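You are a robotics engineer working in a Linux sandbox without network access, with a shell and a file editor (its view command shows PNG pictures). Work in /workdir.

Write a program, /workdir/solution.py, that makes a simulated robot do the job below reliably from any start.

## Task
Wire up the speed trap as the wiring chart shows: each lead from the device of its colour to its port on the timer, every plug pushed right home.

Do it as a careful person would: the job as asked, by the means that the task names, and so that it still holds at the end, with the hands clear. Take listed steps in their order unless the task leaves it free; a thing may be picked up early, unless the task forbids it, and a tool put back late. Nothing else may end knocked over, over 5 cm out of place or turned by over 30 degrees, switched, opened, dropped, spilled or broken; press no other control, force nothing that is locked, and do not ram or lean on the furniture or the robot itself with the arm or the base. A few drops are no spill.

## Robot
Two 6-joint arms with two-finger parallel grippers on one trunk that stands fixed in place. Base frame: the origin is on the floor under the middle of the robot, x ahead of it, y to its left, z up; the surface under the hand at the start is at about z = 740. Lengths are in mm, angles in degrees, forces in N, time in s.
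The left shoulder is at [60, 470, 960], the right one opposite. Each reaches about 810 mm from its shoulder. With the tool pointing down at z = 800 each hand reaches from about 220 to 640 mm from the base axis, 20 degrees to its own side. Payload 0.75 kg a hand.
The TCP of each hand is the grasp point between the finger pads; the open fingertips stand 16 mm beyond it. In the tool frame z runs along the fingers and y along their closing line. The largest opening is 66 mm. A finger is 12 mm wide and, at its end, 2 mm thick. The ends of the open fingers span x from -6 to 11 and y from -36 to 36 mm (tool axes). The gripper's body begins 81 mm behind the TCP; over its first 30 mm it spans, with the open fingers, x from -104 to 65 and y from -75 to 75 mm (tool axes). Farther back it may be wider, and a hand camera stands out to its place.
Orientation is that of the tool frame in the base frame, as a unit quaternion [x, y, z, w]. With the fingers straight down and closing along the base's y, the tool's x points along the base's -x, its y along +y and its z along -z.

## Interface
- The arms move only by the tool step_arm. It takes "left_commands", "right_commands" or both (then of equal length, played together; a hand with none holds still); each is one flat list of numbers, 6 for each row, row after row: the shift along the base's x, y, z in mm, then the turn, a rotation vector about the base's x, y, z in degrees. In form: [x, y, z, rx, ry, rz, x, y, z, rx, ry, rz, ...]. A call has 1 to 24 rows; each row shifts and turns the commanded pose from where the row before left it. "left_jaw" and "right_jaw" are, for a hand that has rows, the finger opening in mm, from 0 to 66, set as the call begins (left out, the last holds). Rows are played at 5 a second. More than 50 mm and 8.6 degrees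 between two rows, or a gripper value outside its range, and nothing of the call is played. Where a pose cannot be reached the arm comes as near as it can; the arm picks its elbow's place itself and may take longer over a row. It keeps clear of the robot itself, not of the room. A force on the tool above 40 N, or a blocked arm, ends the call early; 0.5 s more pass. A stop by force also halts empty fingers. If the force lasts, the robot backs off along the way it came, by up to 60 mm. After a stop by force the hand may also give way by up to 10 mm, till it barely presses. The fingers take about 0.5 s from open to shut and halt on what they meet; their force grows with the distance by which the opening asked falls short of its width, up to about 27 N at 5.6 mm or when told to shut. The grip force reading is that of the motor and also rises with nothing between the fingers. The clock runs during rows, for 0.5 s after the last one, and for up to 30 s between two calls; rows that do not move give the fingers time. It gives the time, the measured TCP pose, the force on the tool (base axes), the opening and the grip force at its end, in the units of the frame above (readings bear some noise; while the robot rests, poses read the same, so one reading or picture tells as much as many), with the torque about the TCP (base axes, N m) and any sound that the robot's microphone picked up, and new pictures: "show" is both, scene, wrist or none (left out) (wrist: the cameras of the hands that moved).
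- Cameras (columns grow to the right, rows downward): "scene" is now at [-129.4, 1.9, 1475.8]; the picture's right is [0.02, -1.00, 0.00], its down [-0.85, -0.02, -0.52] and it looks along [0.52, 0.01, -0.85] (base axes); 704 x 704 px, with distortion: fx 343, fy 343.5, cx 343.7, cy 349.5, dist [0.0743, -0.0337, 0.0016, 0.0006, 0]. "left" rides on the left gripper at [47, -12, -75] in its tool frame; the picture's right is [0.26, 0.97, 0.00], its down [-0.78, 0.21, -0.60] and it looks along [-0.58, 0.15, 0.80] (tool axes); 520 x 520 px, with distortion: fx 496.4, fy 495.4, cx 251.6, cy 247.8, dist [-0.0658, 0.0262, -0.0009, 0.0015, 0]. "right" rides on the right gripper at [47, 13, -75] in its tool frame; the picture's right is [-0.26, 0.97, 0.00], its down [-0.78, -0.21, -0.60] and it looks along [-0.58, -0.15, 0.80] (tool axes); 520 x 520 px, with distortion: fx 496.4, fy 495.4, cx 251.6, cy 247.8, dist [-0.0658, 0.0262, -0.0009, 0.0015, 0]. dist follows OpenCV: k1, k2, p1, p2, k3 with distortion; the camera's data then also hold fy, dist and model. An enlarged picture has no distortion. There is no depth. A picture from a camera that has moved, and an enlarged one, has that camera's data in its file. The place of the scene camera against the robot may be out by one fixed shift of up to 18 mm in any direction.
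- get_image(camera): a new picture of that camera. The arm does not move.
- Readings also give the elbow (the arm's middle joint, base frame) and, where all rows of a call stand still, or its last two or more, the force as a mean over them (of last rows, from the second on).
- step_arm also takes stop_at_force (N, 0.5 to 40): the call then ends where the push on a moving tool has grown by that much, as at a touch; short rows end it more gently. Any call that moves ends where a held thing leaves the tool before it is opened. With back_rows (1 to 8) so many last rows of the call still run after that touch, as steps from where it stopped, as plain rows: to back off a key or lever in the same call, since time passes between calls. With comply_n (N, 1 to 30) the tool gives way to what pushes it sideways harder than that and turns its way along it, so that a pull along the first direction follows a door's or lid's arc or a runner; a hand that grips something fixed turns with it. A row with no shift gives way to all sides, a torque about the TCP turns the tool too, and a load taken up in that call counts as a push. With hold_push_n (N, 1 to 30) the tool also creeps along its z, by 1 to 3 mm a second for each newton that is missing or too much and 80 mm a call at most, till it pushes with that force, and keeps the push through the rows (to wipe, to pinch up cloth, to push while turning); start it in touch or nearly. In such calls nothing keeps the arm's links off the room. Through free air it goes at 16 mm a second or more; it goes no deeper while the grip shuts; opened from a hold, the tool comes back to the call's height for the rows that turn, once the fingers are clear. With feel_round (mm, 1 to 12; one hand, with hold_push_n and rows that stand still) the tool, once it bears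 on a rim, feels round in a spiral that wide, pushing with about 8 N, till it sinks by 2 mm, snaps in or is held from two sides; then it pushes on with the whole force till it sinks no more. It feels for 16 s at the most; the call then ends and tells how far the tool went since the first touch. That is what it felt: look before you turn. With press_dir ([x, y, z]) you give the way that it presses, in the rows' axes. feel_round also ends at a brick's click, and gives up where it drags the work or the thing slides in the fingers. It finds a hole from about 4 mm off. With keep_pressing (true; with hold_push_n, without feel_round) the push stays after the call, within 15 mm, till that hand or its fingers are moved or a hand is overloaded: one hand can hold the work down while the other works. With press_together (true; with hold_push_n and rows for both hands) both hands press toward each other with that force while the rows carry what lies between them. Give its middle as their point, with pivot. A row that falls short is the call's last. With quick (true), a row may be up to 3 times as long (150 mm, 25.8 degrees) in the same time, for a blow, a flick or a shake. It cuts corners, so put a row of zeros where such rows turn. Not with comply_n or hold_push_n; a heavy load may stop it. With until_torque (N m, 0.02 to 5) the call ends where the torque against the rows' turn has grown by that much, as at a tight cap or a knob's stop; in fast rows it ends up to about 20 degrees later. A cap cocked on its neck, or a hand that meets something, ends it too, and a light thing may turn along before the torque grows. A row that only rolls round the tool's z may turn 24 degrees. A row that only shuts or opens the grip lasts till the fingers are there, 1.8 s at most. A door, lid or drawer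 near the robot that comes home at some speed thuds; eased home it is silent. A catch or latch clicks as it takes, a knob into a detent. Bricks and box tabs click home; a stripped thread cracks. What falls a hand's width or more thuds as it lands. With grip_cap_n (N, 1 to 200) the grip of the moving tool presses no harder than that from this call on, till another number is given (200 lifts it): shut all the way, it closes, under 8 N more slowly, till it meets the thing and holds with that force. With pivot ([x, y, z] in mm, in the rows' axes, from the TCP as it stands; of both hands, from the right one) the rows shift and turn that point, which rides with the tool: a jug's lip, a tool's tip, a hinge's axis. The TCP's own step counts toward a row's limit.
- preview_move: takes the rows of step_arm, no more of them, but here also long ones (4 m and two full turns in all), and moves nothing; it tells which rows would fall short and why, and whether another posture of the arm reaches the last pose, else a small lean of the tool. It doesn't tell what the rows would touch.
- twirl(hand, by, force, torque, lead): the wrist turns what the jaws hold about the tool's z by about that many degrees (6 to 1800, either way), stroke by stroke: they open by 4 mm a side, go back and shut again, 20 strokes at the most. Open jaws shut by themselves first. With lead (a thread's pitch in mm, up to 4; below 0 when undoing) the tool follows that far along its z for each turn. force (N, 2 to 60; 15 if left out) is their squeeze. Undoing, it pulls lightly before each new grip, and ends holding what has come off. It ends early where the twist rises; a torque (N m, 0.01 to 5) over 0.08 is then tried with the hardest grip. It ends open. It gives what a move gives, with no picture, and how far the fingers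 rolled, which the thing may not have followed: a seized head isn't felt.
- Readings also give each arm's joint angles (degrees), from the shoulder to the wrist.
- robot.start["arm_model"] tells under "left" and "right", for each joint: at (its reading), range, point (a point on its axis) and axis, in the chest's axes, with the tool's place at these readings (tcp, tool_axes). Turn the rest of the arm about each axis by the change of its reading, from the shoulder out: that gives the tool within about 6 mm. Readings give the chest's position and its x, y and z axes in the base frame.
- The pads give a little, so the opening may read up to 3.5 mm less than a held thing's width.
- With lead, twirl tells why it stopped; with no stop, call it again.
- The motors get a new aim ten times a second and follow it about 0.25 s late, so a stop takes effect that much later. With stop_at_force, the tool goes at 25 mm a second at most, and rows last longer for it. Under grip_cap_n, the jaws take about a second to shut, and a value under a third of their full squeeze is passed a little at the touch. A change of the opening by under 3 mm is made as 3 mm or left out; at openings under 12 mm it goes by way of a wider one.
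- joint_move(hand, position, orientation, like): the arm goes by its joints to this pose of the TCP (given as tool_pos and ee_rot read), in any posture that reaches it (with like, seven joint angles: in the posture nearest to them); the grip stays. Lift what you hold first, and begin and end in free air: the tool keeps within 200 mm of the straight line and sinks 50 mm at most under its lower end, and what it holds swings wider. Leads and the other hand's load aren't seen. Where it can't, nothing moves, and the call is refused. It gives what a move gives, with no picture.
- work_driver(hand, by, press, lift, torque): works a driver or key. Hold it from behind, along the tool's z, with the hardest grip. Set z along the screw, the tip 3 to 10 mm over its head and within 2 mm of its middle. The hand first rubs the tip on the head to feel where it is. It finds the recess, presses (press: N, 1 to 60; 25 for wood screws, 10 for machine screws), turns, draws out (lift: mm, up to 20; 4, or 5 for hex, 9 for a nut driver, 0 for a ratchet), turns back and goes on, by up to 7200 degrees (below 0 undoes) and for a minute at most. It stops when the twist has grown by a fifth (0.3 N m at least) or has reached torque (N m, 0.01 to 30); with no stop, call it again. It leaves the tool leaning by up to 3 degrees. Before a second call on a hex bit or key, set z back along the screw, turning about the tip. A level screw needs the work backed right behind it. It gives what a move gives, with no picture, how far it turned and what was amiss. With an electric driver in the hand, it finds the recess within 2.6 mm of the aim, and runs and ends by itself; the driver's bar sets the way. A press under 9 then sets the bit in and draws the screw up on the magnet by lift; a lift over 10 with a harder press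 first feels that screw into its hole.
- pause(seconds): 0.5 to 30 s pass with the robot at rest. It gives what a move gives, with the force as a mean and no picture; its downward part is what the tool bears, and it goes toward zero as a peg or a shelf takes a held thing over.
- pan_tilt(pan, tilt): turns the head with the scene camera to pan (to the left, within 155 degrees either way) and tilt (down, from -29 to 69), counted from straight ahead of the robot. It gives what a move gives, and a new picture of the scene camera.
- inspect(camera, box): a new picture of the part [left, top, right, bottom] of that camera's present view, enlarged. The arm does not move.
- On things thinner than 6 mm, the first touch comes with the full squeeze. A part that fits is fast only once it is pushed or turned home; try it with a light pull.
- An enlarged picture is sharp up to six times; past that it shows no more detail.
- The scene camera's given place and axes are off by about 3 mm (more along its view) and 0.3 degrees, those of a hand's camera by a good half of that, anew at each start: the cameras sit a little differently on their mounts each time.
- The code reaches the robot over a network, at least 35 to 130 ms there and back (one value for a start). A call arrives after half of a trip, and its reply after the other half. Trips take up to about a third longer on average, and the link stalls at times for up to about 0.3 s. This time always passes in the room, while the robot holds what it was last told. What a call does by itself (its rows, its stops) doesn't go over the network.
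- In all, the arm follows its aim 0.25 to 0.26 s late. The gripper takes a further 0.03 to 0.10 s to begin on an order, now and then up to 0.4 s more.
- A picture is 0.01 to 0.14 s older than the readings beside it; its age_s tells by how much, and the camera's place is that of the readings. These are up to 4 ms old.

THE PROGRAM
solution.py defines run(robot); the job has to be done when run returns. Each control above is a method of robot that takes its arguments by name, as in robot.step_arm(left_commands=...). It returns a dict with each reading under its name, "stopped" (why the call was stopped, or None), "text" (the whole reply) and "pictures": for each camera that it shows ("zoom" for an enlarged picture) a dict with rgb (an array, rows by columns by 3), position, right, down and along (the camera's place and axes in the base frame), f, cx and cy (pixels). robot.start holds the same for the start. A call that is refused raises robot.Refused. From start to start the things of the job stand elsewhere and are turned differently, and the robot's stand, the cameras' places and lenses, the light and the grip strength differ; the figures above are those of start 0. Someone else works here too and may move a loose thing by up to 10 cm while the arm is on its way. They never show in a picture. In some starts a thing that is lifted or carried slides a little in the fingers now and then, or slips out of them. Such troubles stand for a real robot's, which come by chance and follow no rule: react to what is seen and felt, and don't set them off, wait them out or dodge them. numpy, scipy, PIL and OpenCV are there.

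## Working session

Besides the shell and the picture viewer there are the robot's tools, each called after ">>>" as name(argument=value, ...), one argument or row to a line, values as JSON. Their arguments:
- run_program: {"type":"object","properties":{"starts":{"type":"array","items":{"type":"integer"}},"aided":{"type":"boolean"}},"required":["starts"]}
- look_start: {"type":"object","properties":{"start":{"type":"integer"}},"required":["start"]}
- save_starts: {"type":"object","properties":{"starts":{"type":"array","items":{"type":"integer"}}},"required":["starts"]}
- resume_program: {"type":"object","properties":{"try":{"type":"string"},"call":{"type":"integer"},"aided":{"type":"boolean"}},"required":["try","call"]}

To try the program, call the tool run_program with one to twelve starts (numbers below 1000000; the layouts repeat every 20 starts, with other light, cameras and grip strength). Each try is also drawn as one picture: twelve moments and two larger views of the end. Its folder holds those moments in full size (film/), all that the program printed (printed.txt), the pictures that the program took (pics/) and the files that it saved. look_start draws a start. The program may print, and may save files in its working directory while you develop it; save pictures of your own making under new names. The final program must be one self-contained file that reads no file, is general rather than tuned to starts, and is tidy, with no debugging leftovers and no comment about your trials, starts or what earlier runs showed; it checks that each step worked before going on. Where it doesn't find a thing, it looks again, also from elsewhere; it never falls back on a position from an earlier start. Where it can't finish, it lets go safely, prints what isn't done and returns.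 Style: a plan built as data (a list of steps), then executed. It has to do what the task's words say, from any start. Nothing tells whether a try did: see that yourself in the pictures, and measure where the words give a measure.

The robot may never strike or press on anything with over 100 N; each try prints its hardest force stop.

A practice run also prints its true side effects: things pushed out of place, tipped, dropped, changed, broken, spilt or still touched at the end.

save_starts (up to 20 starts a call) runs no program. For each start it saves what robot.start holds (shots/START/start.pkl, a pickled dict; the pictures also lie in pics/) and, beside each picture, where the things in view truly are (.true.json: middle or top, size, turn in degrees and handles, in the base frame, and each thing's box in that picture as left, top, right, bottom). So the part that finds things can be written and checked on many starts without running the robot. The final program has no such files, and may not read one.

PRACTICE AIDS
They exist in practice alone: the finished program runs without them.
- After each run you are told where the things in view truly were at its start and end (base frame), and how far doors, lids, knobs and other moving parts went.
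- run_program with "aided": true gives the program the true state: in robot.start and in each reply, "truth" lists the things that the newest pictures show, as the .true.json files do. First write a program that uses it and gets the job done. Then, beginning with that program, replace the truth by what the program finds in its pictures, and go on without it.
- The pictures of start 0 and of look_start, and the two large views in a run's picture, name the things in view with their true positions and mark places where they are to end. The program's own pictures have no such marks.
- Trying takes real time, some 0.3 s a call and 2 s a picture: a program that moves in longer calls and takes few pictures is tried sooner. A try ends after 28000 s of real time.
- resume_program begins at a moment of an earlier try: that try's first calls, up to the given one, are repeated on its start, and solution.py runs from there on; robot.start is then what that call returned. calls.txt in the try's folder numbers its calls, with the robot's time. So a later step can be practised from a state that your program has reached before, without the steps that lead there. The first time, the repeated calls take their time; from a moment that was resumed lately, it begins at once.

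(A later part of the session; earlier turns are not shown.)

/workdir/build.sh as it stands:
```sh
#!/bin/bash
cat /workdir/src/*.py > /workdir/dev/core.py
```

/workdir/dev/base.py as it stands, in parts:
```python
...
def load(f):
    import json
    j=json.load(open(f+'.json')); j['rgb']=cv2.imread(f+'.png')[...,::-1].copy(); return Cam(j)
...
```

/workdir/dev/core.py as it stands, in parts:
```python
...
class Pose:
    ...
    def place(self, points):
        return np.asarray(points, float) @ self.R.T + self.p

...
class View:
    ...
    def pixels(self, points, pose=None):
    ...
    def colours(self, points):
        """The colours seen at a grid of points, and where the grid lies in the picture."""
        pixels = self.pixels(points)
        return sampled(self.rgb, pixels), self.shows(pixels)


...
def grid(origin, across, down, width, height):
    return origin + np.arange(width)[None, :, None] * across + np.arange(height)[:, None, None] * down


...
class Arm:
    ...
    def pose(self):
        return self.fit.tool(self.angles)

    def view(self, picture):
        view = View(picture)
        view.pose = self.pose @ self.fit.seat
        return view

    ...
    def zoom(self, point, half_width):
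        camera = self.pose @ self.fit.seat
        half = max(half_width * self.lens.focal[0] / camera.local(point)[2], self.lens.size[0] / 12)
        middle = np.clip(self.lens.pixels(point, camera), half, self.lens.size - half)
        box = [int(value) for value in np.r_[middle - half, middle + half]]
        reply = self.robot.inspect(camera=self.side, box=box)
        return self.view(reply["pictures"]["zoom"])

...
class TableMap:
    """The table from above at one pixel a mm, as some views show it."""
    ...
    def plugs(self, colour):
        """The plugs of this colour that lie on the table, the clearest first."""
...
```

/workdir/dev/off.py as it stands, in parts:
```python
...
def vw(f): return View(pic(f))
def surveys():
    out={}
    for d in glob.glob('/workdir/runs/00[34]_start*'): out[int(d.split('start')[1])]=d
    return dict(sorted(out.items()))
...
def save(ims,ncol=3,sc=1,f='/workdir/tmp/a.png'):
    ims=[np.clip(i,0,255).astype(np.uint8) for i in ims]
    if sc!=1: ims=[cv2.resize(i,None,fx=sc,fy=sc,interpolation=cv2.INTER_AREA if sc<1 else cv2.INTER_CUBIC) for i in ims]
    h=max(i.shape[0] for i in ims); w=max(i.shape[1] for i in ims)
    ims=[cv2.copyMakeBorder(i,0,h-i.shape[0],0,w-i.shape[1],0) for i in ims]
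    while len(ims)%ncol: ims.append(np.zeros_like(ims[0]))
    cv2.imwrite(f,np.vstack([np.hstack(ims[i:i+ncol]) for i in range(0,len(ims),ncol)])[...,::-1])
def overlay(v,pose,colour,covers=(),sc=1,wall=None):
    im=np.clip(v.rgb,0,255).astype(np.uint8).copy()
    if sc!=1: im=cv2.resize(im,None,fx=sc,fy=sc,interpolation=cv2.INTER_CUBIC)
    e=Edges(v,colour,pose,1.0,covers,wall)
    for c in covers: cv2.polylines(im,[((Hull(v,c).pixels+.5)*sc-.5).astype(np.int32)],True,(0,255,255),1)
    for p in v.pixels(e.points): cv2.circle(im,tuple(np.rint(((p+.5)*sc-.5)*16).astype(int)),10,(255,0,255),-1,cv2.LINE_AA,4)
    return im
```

```bash
cd /workdir; cat tmp/t14.py; cat tmp/t4.py; cat tmp/last.sh tmp/cat.py; ls runs/023_start0 runs/023_start0/pics | head -80; cat runs/023_start0/printed.txt | head -80
```

```text
import sys; sys.path.insert(0,'dev')
from off import *
P=pickle.load(open('tmp/panels.pkl','rb'))
for s,d in surveys().items():
    pn=P[s]; t0=time.time()
    vs=[vw(f) for f in sorted(glob.glob(d+'/pics/*zoom.png'))[1:]]
    m=TableMap(vs,pn,(-230,-330),(0,335)); T=json.load(open(d+'/truth.json'))
    out=[]; offs=[]
    F={c:m.plugs(c) for c in KIND}
    def tr(c): return [level_pose(t['centre'],t['yaw']+90)@Pose(np.array([19-PIN[KIND[c]]/2,0,0]),np.eye(3)) for t in T if t['name']==c+' plug']
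    off=np.median([min((p.pose.p-t.p for t in tr(c)),key=np.linalg.norm) for c in KIND for p in F[c][:2]],0)
    for c in KIND:
        o=c[0]+':'
        for p in F[c]:
            ok=any(np.linalg.norm((p.pose.p-t.p-off)[:2])<4 and abs(wrapped(heading(p.pose.R[:,0])-heading(t.R[:,0])))<5 for t in tr(c))
            o+=' %s%.2f/%.2f'%('' if ok else 'X',p.dbg[0],p.support)
        out.append(o)
    print(s,' | '.join(out),'%.1fs'%(time.time()-t0))
import sys; sys.path.insert(0,'dev')
from off import *
P=pickle.load(open('tmp/panels.pkl','rb'))
ims=[]
for s in map(int,sys.argv[1:]):
    d=surveys()[s]; pn=P[s]
    vs=[vw(f) for f in sorted(glob.glob(d+'/pics/*zoom.png'))[1:]]
    pts=grid(pn.frame.place([10,380,6]),-pn.left/2,-pn.inward/2,1400,440)
    ims.append(mosaic(vs,pts)[0])
save(ims,1)
#!/bin/bash
# last.sh ncol scale [n]  -> montage of the last n pics of the newest run
d=$(ls -dt /workdir/runs/*/ | head -1)
python3 /workdir/tmp/cat.py /workdir/tmp/a.png $1 $2 $(ls $d/pics/*.png | grep -v '/000_' | tail -${3:-100})
import sys,cv2,numpy as np
out=sys.argv[1]; ncol=int(sys.argv[2]); sc=float(sys.argv[3])
ims=[]
for f in sys.argv[4:]:
    im=cv2.imread(f)
    if sc!=1: im=cv2.resize(im,None,fx=sc,fy=sc,interpolation=cv2.INTER_AREA if sc<1 else cv2.INTER_CUBIC)
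    cv2.putText(im,f.split('/')[-1][:-4],(4,14),0,0.5,(255,0,255),1)
    ims.append(im)
h=max(i.shape[0] for i in ims); w=max(i.shape[1] for i in ims)
ims=[cv2.copyMakeBorder(i,0,h-i.shape[0],0,w-i.shape[1],0) for i in ims]
while len(ims)%ncol: ims.append(np.zeros_like(ims[0]))
cv2.imwrite(out,np.vstack([np.hstack(ims[i:i+ncol]) for i in range(0,len(ims),ncol)]))
runs/023_start0:
calls.txt
d001_hover.jpg
d002.pkl
d002_m.jpg
d003.pkl
d003_m.jpg
d004.pkl
d004_m.jpg
d005.pkl
d005_m.jpg
d006.pkl
d006_m.jpg
d007.pkl
d007_m.jpg
d008_hover.jpg
d009.pkl
d009_m.jpg
d010.pkl
d010_m.jpg
d011.pkl
d011_m.jpg
d012.pkl
d012_m.jpg
d013.pkl
d013_m.jpg
d014.pkl
d014_m.jpg
d015_hover.jpg
d016.pkl
d016_m.jpg
d017.pkl
d017_m.jpg
d018.pkl
d018_m.jpg
d019.pkl
d019_m.jpg
d020.pkl
d020_m.jpg
d021.pkl
d021_m.jpg
film
film.png
pics
printed.txt
solution.py

runs/023_start0/pics:
000_left.json
000_left.png
000_right.json
000_right.png
000_scene.json
000_scene.png
003_scene.json
003_scene.png
004_zoom.json
004_zoom.png
005_zoom.json
005_zoom.png
006_zoom.json
006_zoom.png
007_scene.json
007_scene.png
009_left.json
009_left.png
013_right.json
013_right.png
017_left.json
017_left.png
026_right.json
026_right.png
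028_left.json
028_left.png
029_zoom.json
029_zoom.png
033_left.json
033_left.png
034_zoom.json
034_zoom.png
calibrate left 5 [-0.3   0.35  0.03 -0.82  0.85 -1.17 16.23 -2.32 -4.28 -0.07  0.05  0.18  0.01  0.    0.01]
calibrate right 4 [-0.48 -0.03 -0.14 -0.37 -0.65  0.16  8.88 -0.2  -1.93  0.02  0.03  0.1   0.    0.    0.  ]
hover 3 [ 0.42  4.19 -0.48 -0.01 -0.15  0.06] [[0.05 0.45 0.01]]
above [-3.    0.38  0.12  0.13  0.1  -0.31]
down [ 0.48  1.01 -1.07 -0.14  0.12  0.11] [-2.8  1.3  1.5]
grip [ 1.33  1.12 -0.85 -0.08 -0.06  0.23] [-2.   0.8  1.4] 10.8
lifted 10.8
watch 6
   approach -17.0 [-16.15  -0.2    1.07] [-0.27 -0.08  0.29] [-3.5  2.4  1.5]
  measure q [0.66 0.6 ] support [0.28 0.31 0.06 0.33 0.21 0.49] moved [-2.03  1.03  0.61 -0.   -1.08 -1.79] anchors [ 0.09 -0.06  0.15] [-0.21 -0.13 -0.41]
   approach -13.0 [-12.62  -0.79   0.9 ] [-0.22 -0.13 -0.26] [-3.8  2.6  1. ]
   approach -10.0 [-9.64 -0.54  0.47] [-0.22 -0.13 -0.32] [-3.1  1.7  1. ]
  measure q [0.64 0.56] support [0.35 0.42 0.2  0.65 0.4  0.67] moved [-1.98  0.49  0.17  0.01  0.03  1.01] anchors [0.12 0.15 0.23] [-0.21 -0.14 -0.43]
   approach -7.0 [-7.58 -0.2   0.26] [0.22 0.07 0.02] [-2.4  1.9  1.5]
   approach -4.0 [-2.48 -1.89  0.71] [-0.07 -0.18 -0.01] [-3.2  2.1  1.7]
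   approach -1.5 [-1.51  0.2   0.16] [-0.01 -0.08  0.01] [-3.   1.4  0.5]
   approach 3.0 [ 2.04  0.33 -0.04] [-0.02 -0.11 -0.11] [-4.9  1.3  1. ]
   push 3 [ 3.5  -0.44  0.9 ] [ 0.05 -0.02 -0.41] [-5.3  1.9  0.3] [-0.01  0.06  0.   -0.05 -0.03  0.22]
   push 6 [ 5.35 -0.72  0.9 ] [-0.06 -0.26 -0.35] [-5.1  0.6 -0.6] [-0.04  0.14 -0.09  0.04  0.11  0.23]
  measure q [0. 0.] support [0.7  0.79 0.2  0.76 0.67 0.81] moved [-1.72  0.42 -0.68 -0.01  0.6   1.08] anchors [0.12 0.15 0.23] [-0.21 -0.14 -0.43]
   seen [ 3.63 -0.04  0.08] [-0.07  0.34  0.73]
   push 9 [ 6.72 -0.12 -0.07] [-0.04 -0.11 -0.44] [-6.8  1.1 -2.4] [-0.02  0.17 -0.17  0.02  0.26  0.43]
   push 12 [ 9.16  0.19 -0.03] [ 0.17  0.03 -0.48] [-14.7   2.1  -1.5] [-0.01  0.17 -0.17  0.02  0.24  0.67]
  measure q [0. 0.] support [0.7  0.73 0.   0.75 0.73 0.16] moved [ 0.09  0.15 -0.02  0.   -0.09  0.07] anchors [0.12 0.15 0.23] [-0.21 -0.14 -0.43]
   seen [ 9.24  0.35 -0.02] [ 0.18 -0.06 -0.41]
   push 15 [10.52  0.26  0.14] [ 0.04 -0.03 -0.1 ] [-18.7   2.8   0.8] [ 0.    0.19 -0.2   0.07  0.24  0.67]
   push 18 [14.45  0.42  0.22] [ 0.01 -0.22 -0.13] [-19.3   0.4  -0.4] [ 0.01  0.24 -0.32  0.23  0.39  0.55]
  measure q [0. 0.] support [0.67 0.66 0.   0.77 0.74 0.  ] moved [ 0.11 -0.04 -0.16 -0.    0.4  -0.2 ] anchors [0.12 0.15 0.23] [-0.21 -0.14 -0.43]
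   seen [14.56  0.34 -0.04] [ 0.01  0.18 -0.33]
   push 21 [15.12  0.42 -0.37] [ 0.42  0.13 -0.  ] [-29.7   2.9   2.8] [-0.05  0.17 -0.19  0.45  0.15  0.35]
   push 24 [16.14  0.11 -0.06] [ 0.53  0.07 -0.47] [-28.3   2.4  -0.1] [-0.11  0.12 -0.1   0.69 -0.06  0.37]
  measure q [0. 0.] support [0.71 0.61 0.   0.74 0.75 0.  ] moved [-1.07  0.29 -0.27  0.03 -0.6   0.38] anchors [0.12 0.15 0.23] [-0.21 -0.14 -0.43]
   seen [15.07  0.49 -0.18] [ 0.56 -0.54 -0.08]
   push 27 [17.15  0.39  0.1 ] [ 0.39 -0.33 -0.34] [-30.8   3.5  -1.6] [-0.18  0.14 -0.2   1.17  0.03  0.07]
hover 4 [-0.83  1.09 -2.13 -0.54 -0.03 -0.17] [[0.64 0.78 0.96]]
above [-4.28 -2.75 -3.41 -0.55  0.66  0.11]
down [ 1.14  0.2   2.23 -0.25 -0.    0.49] [-9.2 -6.9 11.6]
grip [ 3.19  2.15  2.23  0.54 -0.4  -0.  ] [-3.  -2.   5.1] 17.1
lifted 17.1
watch 3
   approach -17.0 [-16.25   1.39   1.65] [ 0.03 -0.71  0.21] [-3.2 -1.9  1.3]
  measure q [0.69 0.62] support [0.71 0.55 0.59 0.8  0.58 0.88] moved [ 1.98  3.85  0.38  0.31 -1.32  1.46] anchors [-0.13 -0.3  -0.14] [-0.33 -0.03 -0.26]
   approach -13.0 [-13.31   0.27   0.36] [ 0.17 -0.08  0.08] [-3.6 -2.8  1.1]
   approach -10.0 [-10.72   0.06   0.64] [ 0.13 -0.04  0.09] [-3.3 -2.3  0.2]
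  measure q [0.68 0.61] support [0.69 0.58 0.54 0.8  0.57 0.89] moved [-0.06  0.02  0.14  0.17 -0.14  0.16] anchors [-0.02 -0.49  0.05] [-0.09  0.04 -0.13]
   approach -7.0 [-6.92  0.17 -0.21] [ 0.22  0.02 -0.12] [-4.1 -2.4  2.3]
   approach -4.0 [-3.75  0.11  0.51] [-0.29  0.22  0.06] [-0.6 -0.2  1. ]
   approach -1.5 [-0.06  1.18  0.99] [ 0.09 -0.33  0.18] [-1.  -0.1  1.4]
   approach 3.0 [ 0.88  0.56 -0.01] [-0.    0.06 -0.15] [-4.7 -2.5  0.5]
   push 3 [ 1.43 -0.14  0.06] [-0.23  0.31 -0.  ] [-6.6 -1.  -0.2] [ 0.01 -0.06  0.18 -0.13 -0.29  0.2 ]
   push 6 [ 2.87  0.13 -0.15] [-0.12 -0.04  0.05] [-7.2 -0.9 -0.8] [-0.01 -0.08  0.19 -0.06 -0.3   0.19]
  measure q [0. 0.] support [0.73 0.62 0.25 0.77 0.42 0.69] moved [ 0.43 -0.41  0.01 -0.03 -0.14 -0.14] anchors [-0.02 -0.49  0.05] [-0.09  0.04 -0.13]
   seen [ 3.3  -0.31 -0.12] [-0.15 -0.19 -0.08]
   push 9 [ 3.71 -0.43 -0.13] [-0.25 -0.18  0.14] [-11.1  -2.1  -1.8] [-0.04 -0.07  0.13  0.18 -0.26  0.1 ]
   push 12 [ 4.81 -0.6  -0.21] [-0.36 -0.21  0.45] [-13.6  -1.4  -1.3] [-0.07 -0.06  0.03  0.46 -0.19  0.14]
  measure q [0. 0.] support [0.74 0.61 0.   0.82 0.45 0.88] moved [ 0.11  0.22  0.03 -0.03 -0.19  0.02] anchors [-0.02 -0.49  0.05] [-0.09  0.04 -0.13]
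   seen [ 4.92 -0.37 -0.15] [-0.39 -0.41  0.47]
   push 15 [ 6.28 -0.14 -0.05] [-0.24 -0.21  0.29] [-17.4  -1.3  -2.2] [-0.11 -0.04 -0.04  0.68 -0.13  0.12]
   push 18 [10.12 -0.08  0.24] [-0.36 -0.58  0.7 ] [-16.1   1.1  -6.2] [-0.19  0.04 -0.28  1.18  0.15  0.05]
  measure q [0. 0.] support [0.69 0.62 0.   0.77 0.41 0.  ] moved [-0.16  0.07  0.3   0.06  0.07 -0.22] anchors [-0.02 -0.49  0.05] [-0.09  0.04 -0.13]
   seen [ 9.96 -0.04  0.53] [-0.31 -0.5   0.48]
   push 21 [10.37  0.28  0.25] [-0.21  0.04  0.15] [-27.8  -4.2  -0.4] [-0.22  0.02 -0.2   1.22  0.02  0.13]
   push 24 [10.65  0.21 -0.04] [-0.27  0.03  0.26] [-31.1  -4.5   0.4] [-0.25 -0.02 -0.13  1.29 -0.09  0.24]
  measure q [0. 0.] support [0.72 0.63 0.   0.79 0.41 0.  ] moved [-0.45 -0.05  0.27  0.13 -0.06 -0.35] anchors [-0.02 -0.49  0.05] [-0.09  0.04 -0.13]
   seen [10.2   0.1   0.25] [-0.14 -0.03 -0.09]
   push 27 [10.4   0.28  0.14] [-0.26 -0.04  0.12] [-35.7  -5.1   1. ] [-0.3  -0.05 -0.06  1.42 -0.19  0.23]
hover 5 [-2.7   2.31 -0.54  0.08 -0.15 -0.59] [[0.15 0.53 0.01]]
above [-2.23  2.4  -1.91  0.33  0.14  0.31]
down [-0.6   1.33 -0.47  0.25 -0.1   0.12] [-2.9  1.7  2.1]
grip [ 0.52  0.32 -0.89 -0.04 -0.39  0.18] [-1.7  2.   2.9] 10.8
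lifted 10.8
watch 5
   approach -17.0 [-18.39  -0.38  -0.2 ] [-0.37 -0.05 -0.07] [-3.8  0.8  1.7]
  measure q [0.72 0.79] support [0.44 0.35 0.25 0.56 0.3  0.42] moved [-3.29  1.66 -1.9  -0.01  1.23  1.3 ] anchors [-0.36  0.7  -0.51] [ 0.1  -0.12 -0.1 ]
   approach -13.0 [-12.51   0.4   -0.01] [-0.16  0.05 -0.05] [-3.4  1.6  2.1]
   approach -10.0 [-8.65  0.31  0.55] [ 0.01 -0.18  0.07] [-2.7  2.1  1.1]
  measure q [0.7  0.78] support [0.4  0.53 0.74 0.79 0.67 0.62] moved [-1.36  0.04  1.17  0.03 -2.13  0.01] anchors [-0.42  0.73 -0.6 ] [ 0.06 -0.09 -0.09]
   approach -7.0 [-6.19 -0.49  0.28] [-0.1  -0.08 -0.35] [-3.7  0.3  0.4]
   approach -4.0 [-3.52 -0.05  0.08] [-0.11 -0.07 -0.35] [-2.8  1.6  1. ]
   approach -1.5 [-1.55  1.19  0.59] [ 0.16 -0.22  0.16] [-4.4  2.3  0.6]
```

View /workdir/start0/pics/000_scene.png

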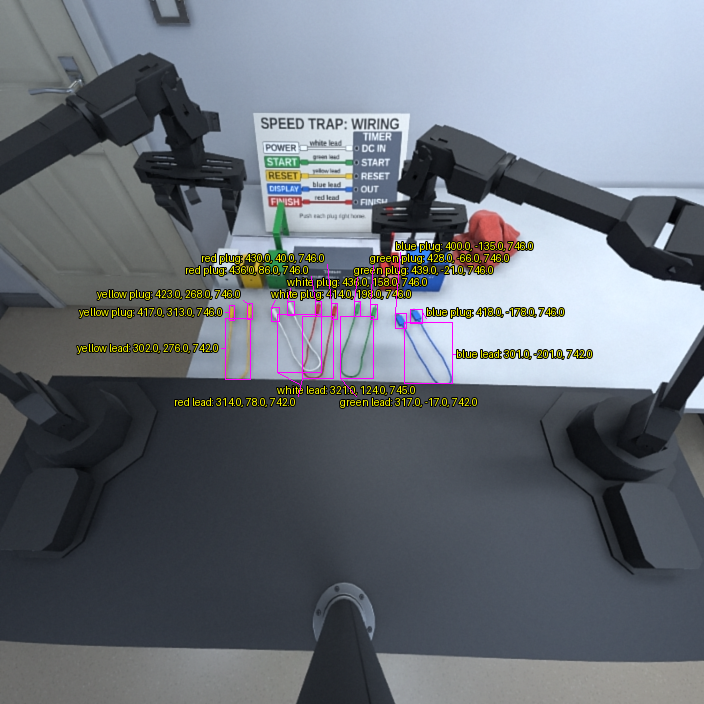

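```bash
cd /workdir; ./build.sh; python3 tmp/t4.py 4 7 16; python3 tmp/t14.py
```

```text
0 w: 1.30/0.81 X1.10/0.30 X0.86/0.17 X0.90/0.17 X0.87/0.16 X0.90/0.12 | g: 1.29/0.75 1.29/0.75 X0.63/0.28 X0.66/0.24 X0.66/0.23 X0.66/0.21 | y: 1.30/0.80 1.30/0.80 1.30/0.80 1.30/0.80 1.30/0.75 1.30/0.75 | b: 1.30/0.75 1.30/0.75 1.27/0.74 X0.57/0.06 X0.57/0.06 X0.57/0.05 | r: 1.30/0.68 1.29/0.45 X0.60/0.32 X0.68/0.23 X0.68/0.22 X0.65/0.20 1.8s
1 w: 1.29/0.79 1.26/0.75 X1.19/0.20 X1.10/0.17 X1.00/0.16 X1.00/0.11 | g: 1.29/0.69 1.29/0.66 X0.69/0.28 X0.65/0.26 X0.69/0.26 X0.67/0.18 | y: 1.30/0.77 1.30/0.77 X0.70/0.29 X0.69/0.28 X0.69/0.28 X0.66/0.25 | b: 1.27/0.73 1.28/0.71 | r: 1.30/0.65 1.30/0.64 1.30/0.64 X0.69/0.25 X0.65/0.22 X0.65/0.20 1.8s
2 w: 1.23/0.79 1.26/0.79 X1.14/0.22 X1.04/0.14 X0.94/0.12 X0.97/0.10 | g: 1.28/0.70 1.30/0.44 X0.67/0.22 X0.67/0.21 X0.67/0.21 | y: 1.30/0.80 1.30/0.80 1.30/0.79 1.30/0.77 1.30/0.77 X0.74/0.21 | b: 1.28/0.75 1.30/0.74 X0.56/0.07 | r: 1.30/0.70 1.30/0.70 1.30/0.68 1.30/0.68 1.30/0.67 X0.71/0.26 1.7s
3 w: 1.13/0.87 1.19/0.86 X1.01/0.24 X1.10/0.20 X1.00/0.16 X1.01/0.10 | g: 1.29/0.75 1.29/0.75 1.28/0.70 X0.70/0.34 X0.70/0.34 X0.71/0.23 | y: 1.28/0.80 1.29/0.75 X0.66/0.24 X0.69/0.20 X0.74/0.17 X0.71/0.14 | b: 1.25/0.71 1.30/0.70 X0.55/0.06 X0.57/0.04 X0.57/0.04 | r: 1.27/0.49 1.26/0.46 X0.71/0.25 X0.71/0.24 X0.71/0.24 X0.71/0.24 1.7s
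4 w: 1.24/0.79 1.20/0.71 X1.11/0.29 X0.97/0.26 X1.14/0.25 X1.09/0.22 | g: 1.30/0.77 1.30/0.77 1.30/0.77 1.30/0.75 1.30/0.74 1.30/0.74 | y: 1.30/0.78 1.30/0.78 1.30/0.78 1.30/0.78 1.30/0.77 1.30/0.77 | b: 1.29/0.68 1.27/0.66 | r: X1.28/0.78 X1.30/0.73 X1.30/0.72 X0.67/0.24 X0.68/0.22 1.7s
5 w: 1.36/0.86 1.34/0.82 X1.10/0.16 X1.17/0.13 X1.06/0.11 X1.05/0.07 | g: 1.30/0.80 1.30/0.79 1.30/0.79 X0.67/0.27 X0.68/0.26 X0.64/0.25 | y: 1.30/0.84 1.30/0.84 1.30/0.83 1.30/0.83 1.30/0.83 1.30/0.83 | b: 1.28/0.79 1.24/0.78 X0.58/0.05 X0.59/0.05 | r: 1.30/0.79 1.30/0.79 1.30/0.79 1.30/0.79 1.30/0.79 1.30/0.58 1.7s
6 w: 1.17/0.79 1.25/0.77 X1.13/0.15 X1.07/0.09 X1.08/0.07 X1.05/0.07 | g: 1.28/0.46 1.28/0.41 X0.65/0.27 X0.64/0.21 X0.64/0.21 X0.64/0.20 | y: 1.29/0.75 1.28/0.74 X0.76/0.21 X0.71/0.18 X0.79/0.12 X0.79/0.07 | b: 1.28/0.70 1.28/0.68 X0.56/0.06 X0.56/0.05 | r: 1.30/0.66 1.30/0.66 1.30/0.66 1.30/0.65 1.30/0.65 1.30/0.65 1.7s
7 w: 1.22/0.87 1.21/0.85 X1.12/0.29 X1.14/0.22 X1.09/0.19 X1.11/0.12 | g: 1.29/0.54 X1.19/0.54 1.30/0.48 | y: 1.28/0.85 1.28/0.81 X0.71/0.18 X0.70/0.15 X0.70/0.15 X0.70/0.13 | b: 1.30/0.79 1.30/0.78 1.30/0.78 1.30/0.78 1.30/0.78 1.27/0.77 | r: X1.28/0.76 X1.29/0.48 X0.62/0.35 X0.85/0.31 X0.66/0.21 X0.66/0.14 1.7s
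8 w: 1.29/0.80 1.16/0.72 X0.98/0.34 X0.96/0.30 X0.97/0.15 X0.88/0.12 | g: 1.30/0.70 1.30/0.70 1.30/0.70 1.30/0.69 1.30/0.69 1.30/0.69 | y: 1.29/0.79 1.29/0.78 X0.72/0.22 X0.72/0.21 X0.72/0.21 X0.73/0.15 | b: 1.25/0.78 1.30/0.77 X0.57/0.08 X0.58/0.07 | r: 1.30/0.69 1.30/0.69 1.30/0.69 1.30/0.69 1.30/0.69 1.30/0.69 1.7s
9 w: 1.32/0.87 1.33/0.87 X1.01/0.15 X0.96/0.11 X1.03/0.06 X1.02/0.06 | g: 1.30/0.75 1.30/0.74 1.30/0.74 1.30/0.74 X0.69/0.19 X0.69/0.15 | y: 1.30/0.84 1.30/0.84 1.30/0.83 1.30/0.83 1.30/0.83 X0.79/0.18 | b: 1.25/0.71 1.26/0.71 X0.57/0.11 | r: 1.27/0.76 1.27/0.74 X0.68/0.19 X0.68/0.19 X0.68/0.18 X0.70/0.14 1.7s
10 w: 1.18/0.76 1.17/0.70 X1.12/0.24 X1.13/0.24 X0.96/0.18 X0.98/0.13 | g: 1.30/0.76 1.30/0.76 1.30/0.76 1.30/0.76 1.29/0.73 1.30/0.48 | y: 1.30/0.76 1.30/0.76 1.30/0.76 1.30/0.75 1.30/0.75 1.30/0.75 | b: 1.30/0.70 1.29/0.70 X0.55/0.07 | r: 1.26/0.69 1.30/0.62 1.30/0.62 1.30/0.62 1.30/0.62 1.30/0.41 1.7s
12 w: 1.22/0.82 1.21/0.80 X1.04/0.25 X1.06/0.18 X1.02/0.14 X1.07/0.10 | g: 1.30/0.72 1.30/0.72 1.30/0.71 1.30/0.71 1.30/0.71 1.30/0.71 | y: 1.30/0.82 1.29/0.81 X0.74/0.31 X0.84/0.26 X0.81/0.21 X0.74/0.20 | b: 1.29/0.80 1.27/0.77 X0.57/0.07 X0.55/0.06 | r: 1.30/0.78 1.30/0.78 1.30/0.78 1.30/0.78 1.30/0.73 1.30/0.54 1.7s
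13 w: 1.25/0.75 1.21/0.73 X1.11/0.18 X1.03/0.08 X1.03/0.08 X0.98/0.08 | g: 1.30/0.76 1.30/0.76 1.30/0.76 1.30/0.76 1.30/0.76 1.30/0.76 | y: 1.29/0.79 1.29/0.77 X0.84/0.26 X0.84/0.25 X0.79/0.23 X0.84/0.23 | b: 1.28/0.81 1.27/0.78 | r: 1.26/0.69 1.25/0.44 X0.62/0.31 X0.68/0.23 X0.63/0.19 X0.69/0.14 1.9s
14 w: 1.35/0.84 1.32/0.82 X1.00/0.34 X1.05/0.24 X1.08/0.20 X1.01/0.04 | g: 1.30/0.77 1.30/0.76 1.30/0.76 1.30/0.76 1.30/0.76 1.30/0.48 | y: 1.30/0.72 1.30/0.71 1.30/0.71 1.30/0.71 1.30/0.71 1.18/0.45 | b: 1.26/0.79 1.25/0.77 X0.59/0.14 X0.59/0.06 X0.59/0.06 | r: 1.26/0.77 1.26/0.52 X0.67/0.35 X0.61/0.31 X0.67/0.26 X0.64/0.24 2.0s
16 w: 1.38/0.82 1.32/0.81 X1.25/0.22 X1.11/0.18 X1.14/0.15 X1.05/0.14 | g: 1.30/0.79 1.30/0.78 1.30/0.78 1.30/0.76 1.30/0.76 1.30/0.52 | y: 1.30/0.83 1.30/0.83 1.30/0.83 1.30/0.79 1.30/0.79 1.30/0.79 | b: 1.30/0.81 1.30/0.78 | r: X1.30/0.78 X1.30/0.58 1.9s
17 w: 1.22/0.84 1.32/0.81 X1.07/0.13 X1.23/0.12 X1.22/0.12 X1.08/0.09 | g: 1.30/0.80 1.30/0.76 1.30/0.75 1.30/0.75 1.30/0.75 X0.71/0.28 | y: 1.30/0.85 1.30/0.85 1.30/0.84 1.30/0.84 1.28/0.81 X0.72/0.21 | b: 1.29/0.79 1.27/0.78 X0.58/0.09 X0.58/0.09 X0.58/0.09 X0.58/0.09 | r: 1.30/0.73 1.30/0.69 1.30/0.69 1.30/0.69 1.30/0.68 1.30/0.45 1.8s
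18 w: 1.12/0.80 1.15/0.78 X1.10/0.31 X1.11/0.17 X1.13/0.14 X1.09/0.13 | g: 1.30/0.72 1.30/0.72 1.30/0.71 1.30/0.71 1.30/0.41 X0.68/0.31 | y: 1.29/0.78 1.29/0.78 X0.67/0.25 X0.67/0.24 X0.78/0.23 X0.78/0.22 | b: 1.24/0.65 1.23/0.65 X0.55/0.20 | r: 1.30/0.65 1.29/0.59 1.29/0.40 X0.71/0.27 X0.69/0.26 X0.69/0.19 2.0s
19 w: 1.36/0.74 1.15/0.71 X1.09/0.19 X1.12/0.18 X1.01/0.16 X1.05/0.11 | g: 1.25/0.67 1.25/0.44 X0.60/0.29 X0.60/0.27 X0.68/0.21 X0.66/0.12 | y: 1.30/0.76 1.30/0.76 1.30/0.76 1.30/0.76 1.30/0.75 1.30/0.74 | b: 1.28/0.73 1.26/0.73 X0.56/0.06 X0.56/0.05 | r: 1.30/0.68 1.27/0.66 X0.62/0.27 X0.70/0.26 X0.69/0.18 1.8s
```

View /workdir/tmp/a.png

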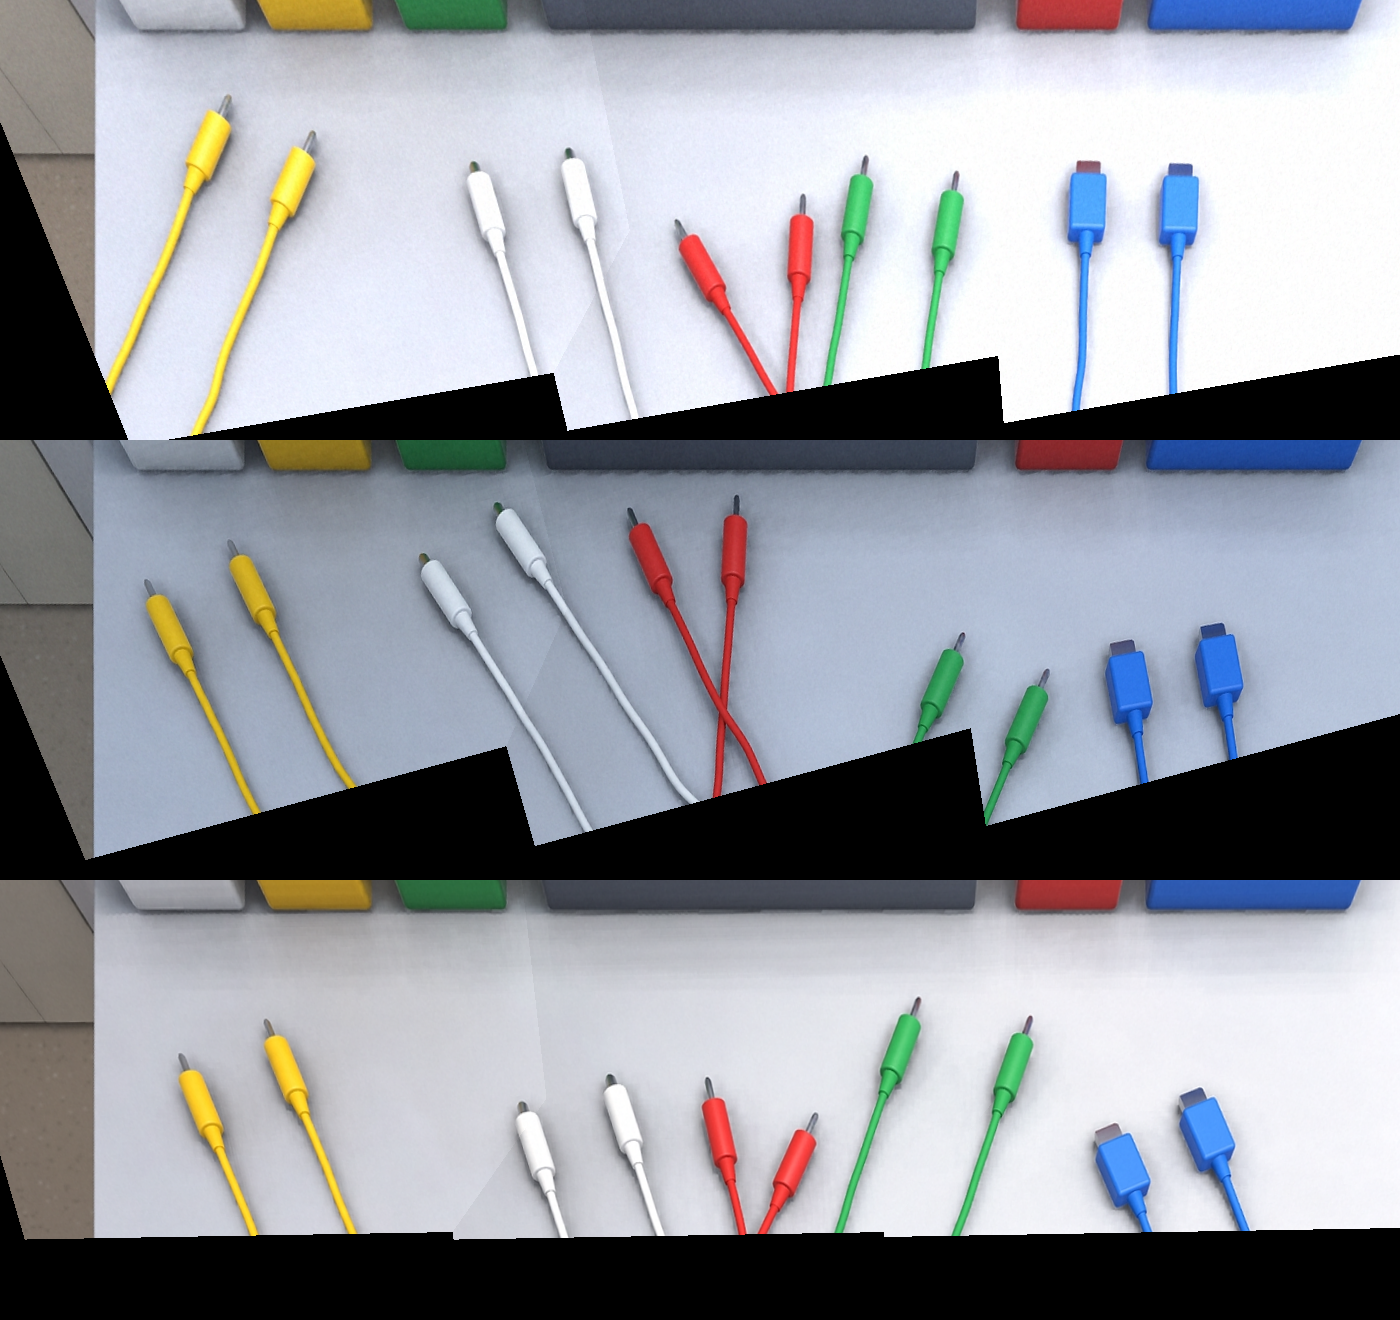

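```bash
cd /workdir; cat > tmp/t15.py <<'E'
import sys; sys.path.insert(0,'dev')
from off import *
P=pickle.load(open('tmp/panels.pkl','rb'))
ims=[]
for s in (4,7,16):
    d=surveys()[s]; pn=P[s]
    for f in ('000_scene','001_scene'):
        v=vw(d+'/pics/'+f); pts=grid(pn.frame.place([10,380,6]),-pn.left*1.5,-pn.inward*1.5,460,230)
        ims.append(v.colours(pts)[0])
save(ims,2,f='tmp/b.png')
ims=[]
for s,c in ((6,'green'),(3,'red'),(2,'green'),(13,'red')):
    d=surveys()[s]; pn=P[s]
    vs=[vw(f) for f in sorted(glob.glob(d+'/pics/*zoom.png'))[1:]]
    m=TableMap(vs,pn,(-230,-330),(0,335))
    for p in m.plugs(c)[:2]:
        v=min(vs, key=lambda view: np.abs(view.pixels(p.pose.p) / view.size - 0.5).max())
        im=overlay(v,p.pose,c,sc=3); u=(v.pixels(p.pose.place([-12,0,0]))*3).astype(int)
        im=cv2.copyMakeBorder(im,200,200,200,200,0); ims.append(im[u[1]:u[1]+400,u[0]+80:u[0]+320]); print(s,c,p.dbg)
save(ims,8)
E
python3 tmp/t15.py; python3 tmp/cat.py tmp/c.png 1 1 tmp/b.png tmp/a.png; python3 -c "
import pickle;s=pickle.load(open('shots/0/start.pkl','rb'));print(s['arm_model']['left']['range'])"
```

```text
6 green (1.2815988063812256, array([0.52, 0.51, 0.34]))
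6 green (1.2777378559112549, array([0.39, 0.51, 0.26]))
3 red (1.2731801271438599, array([0.5 , 0.58, 0.35]))
3 red (1.2574015855789185, array([0.49, 0.51, 0.37]))
2 green (1.277011513710022, array([0.64, 0.76, 0.63]))
2 green (1.296168565750122, array([0.48, 0.52, 0.27]))
13 red (1.2565319538116455, array([0.61, 0.75, 0.64]))
13 red (1.2540229558944702, array([0.47, 0.51, 0.29]))
[[-175.0, 175.0], [-104.0, 70.0], [0.0, 0.0], [2.0, 178.0], [-175.0, 175.0], [-105.0, 126.0], [-175.0, 175.0]]
```

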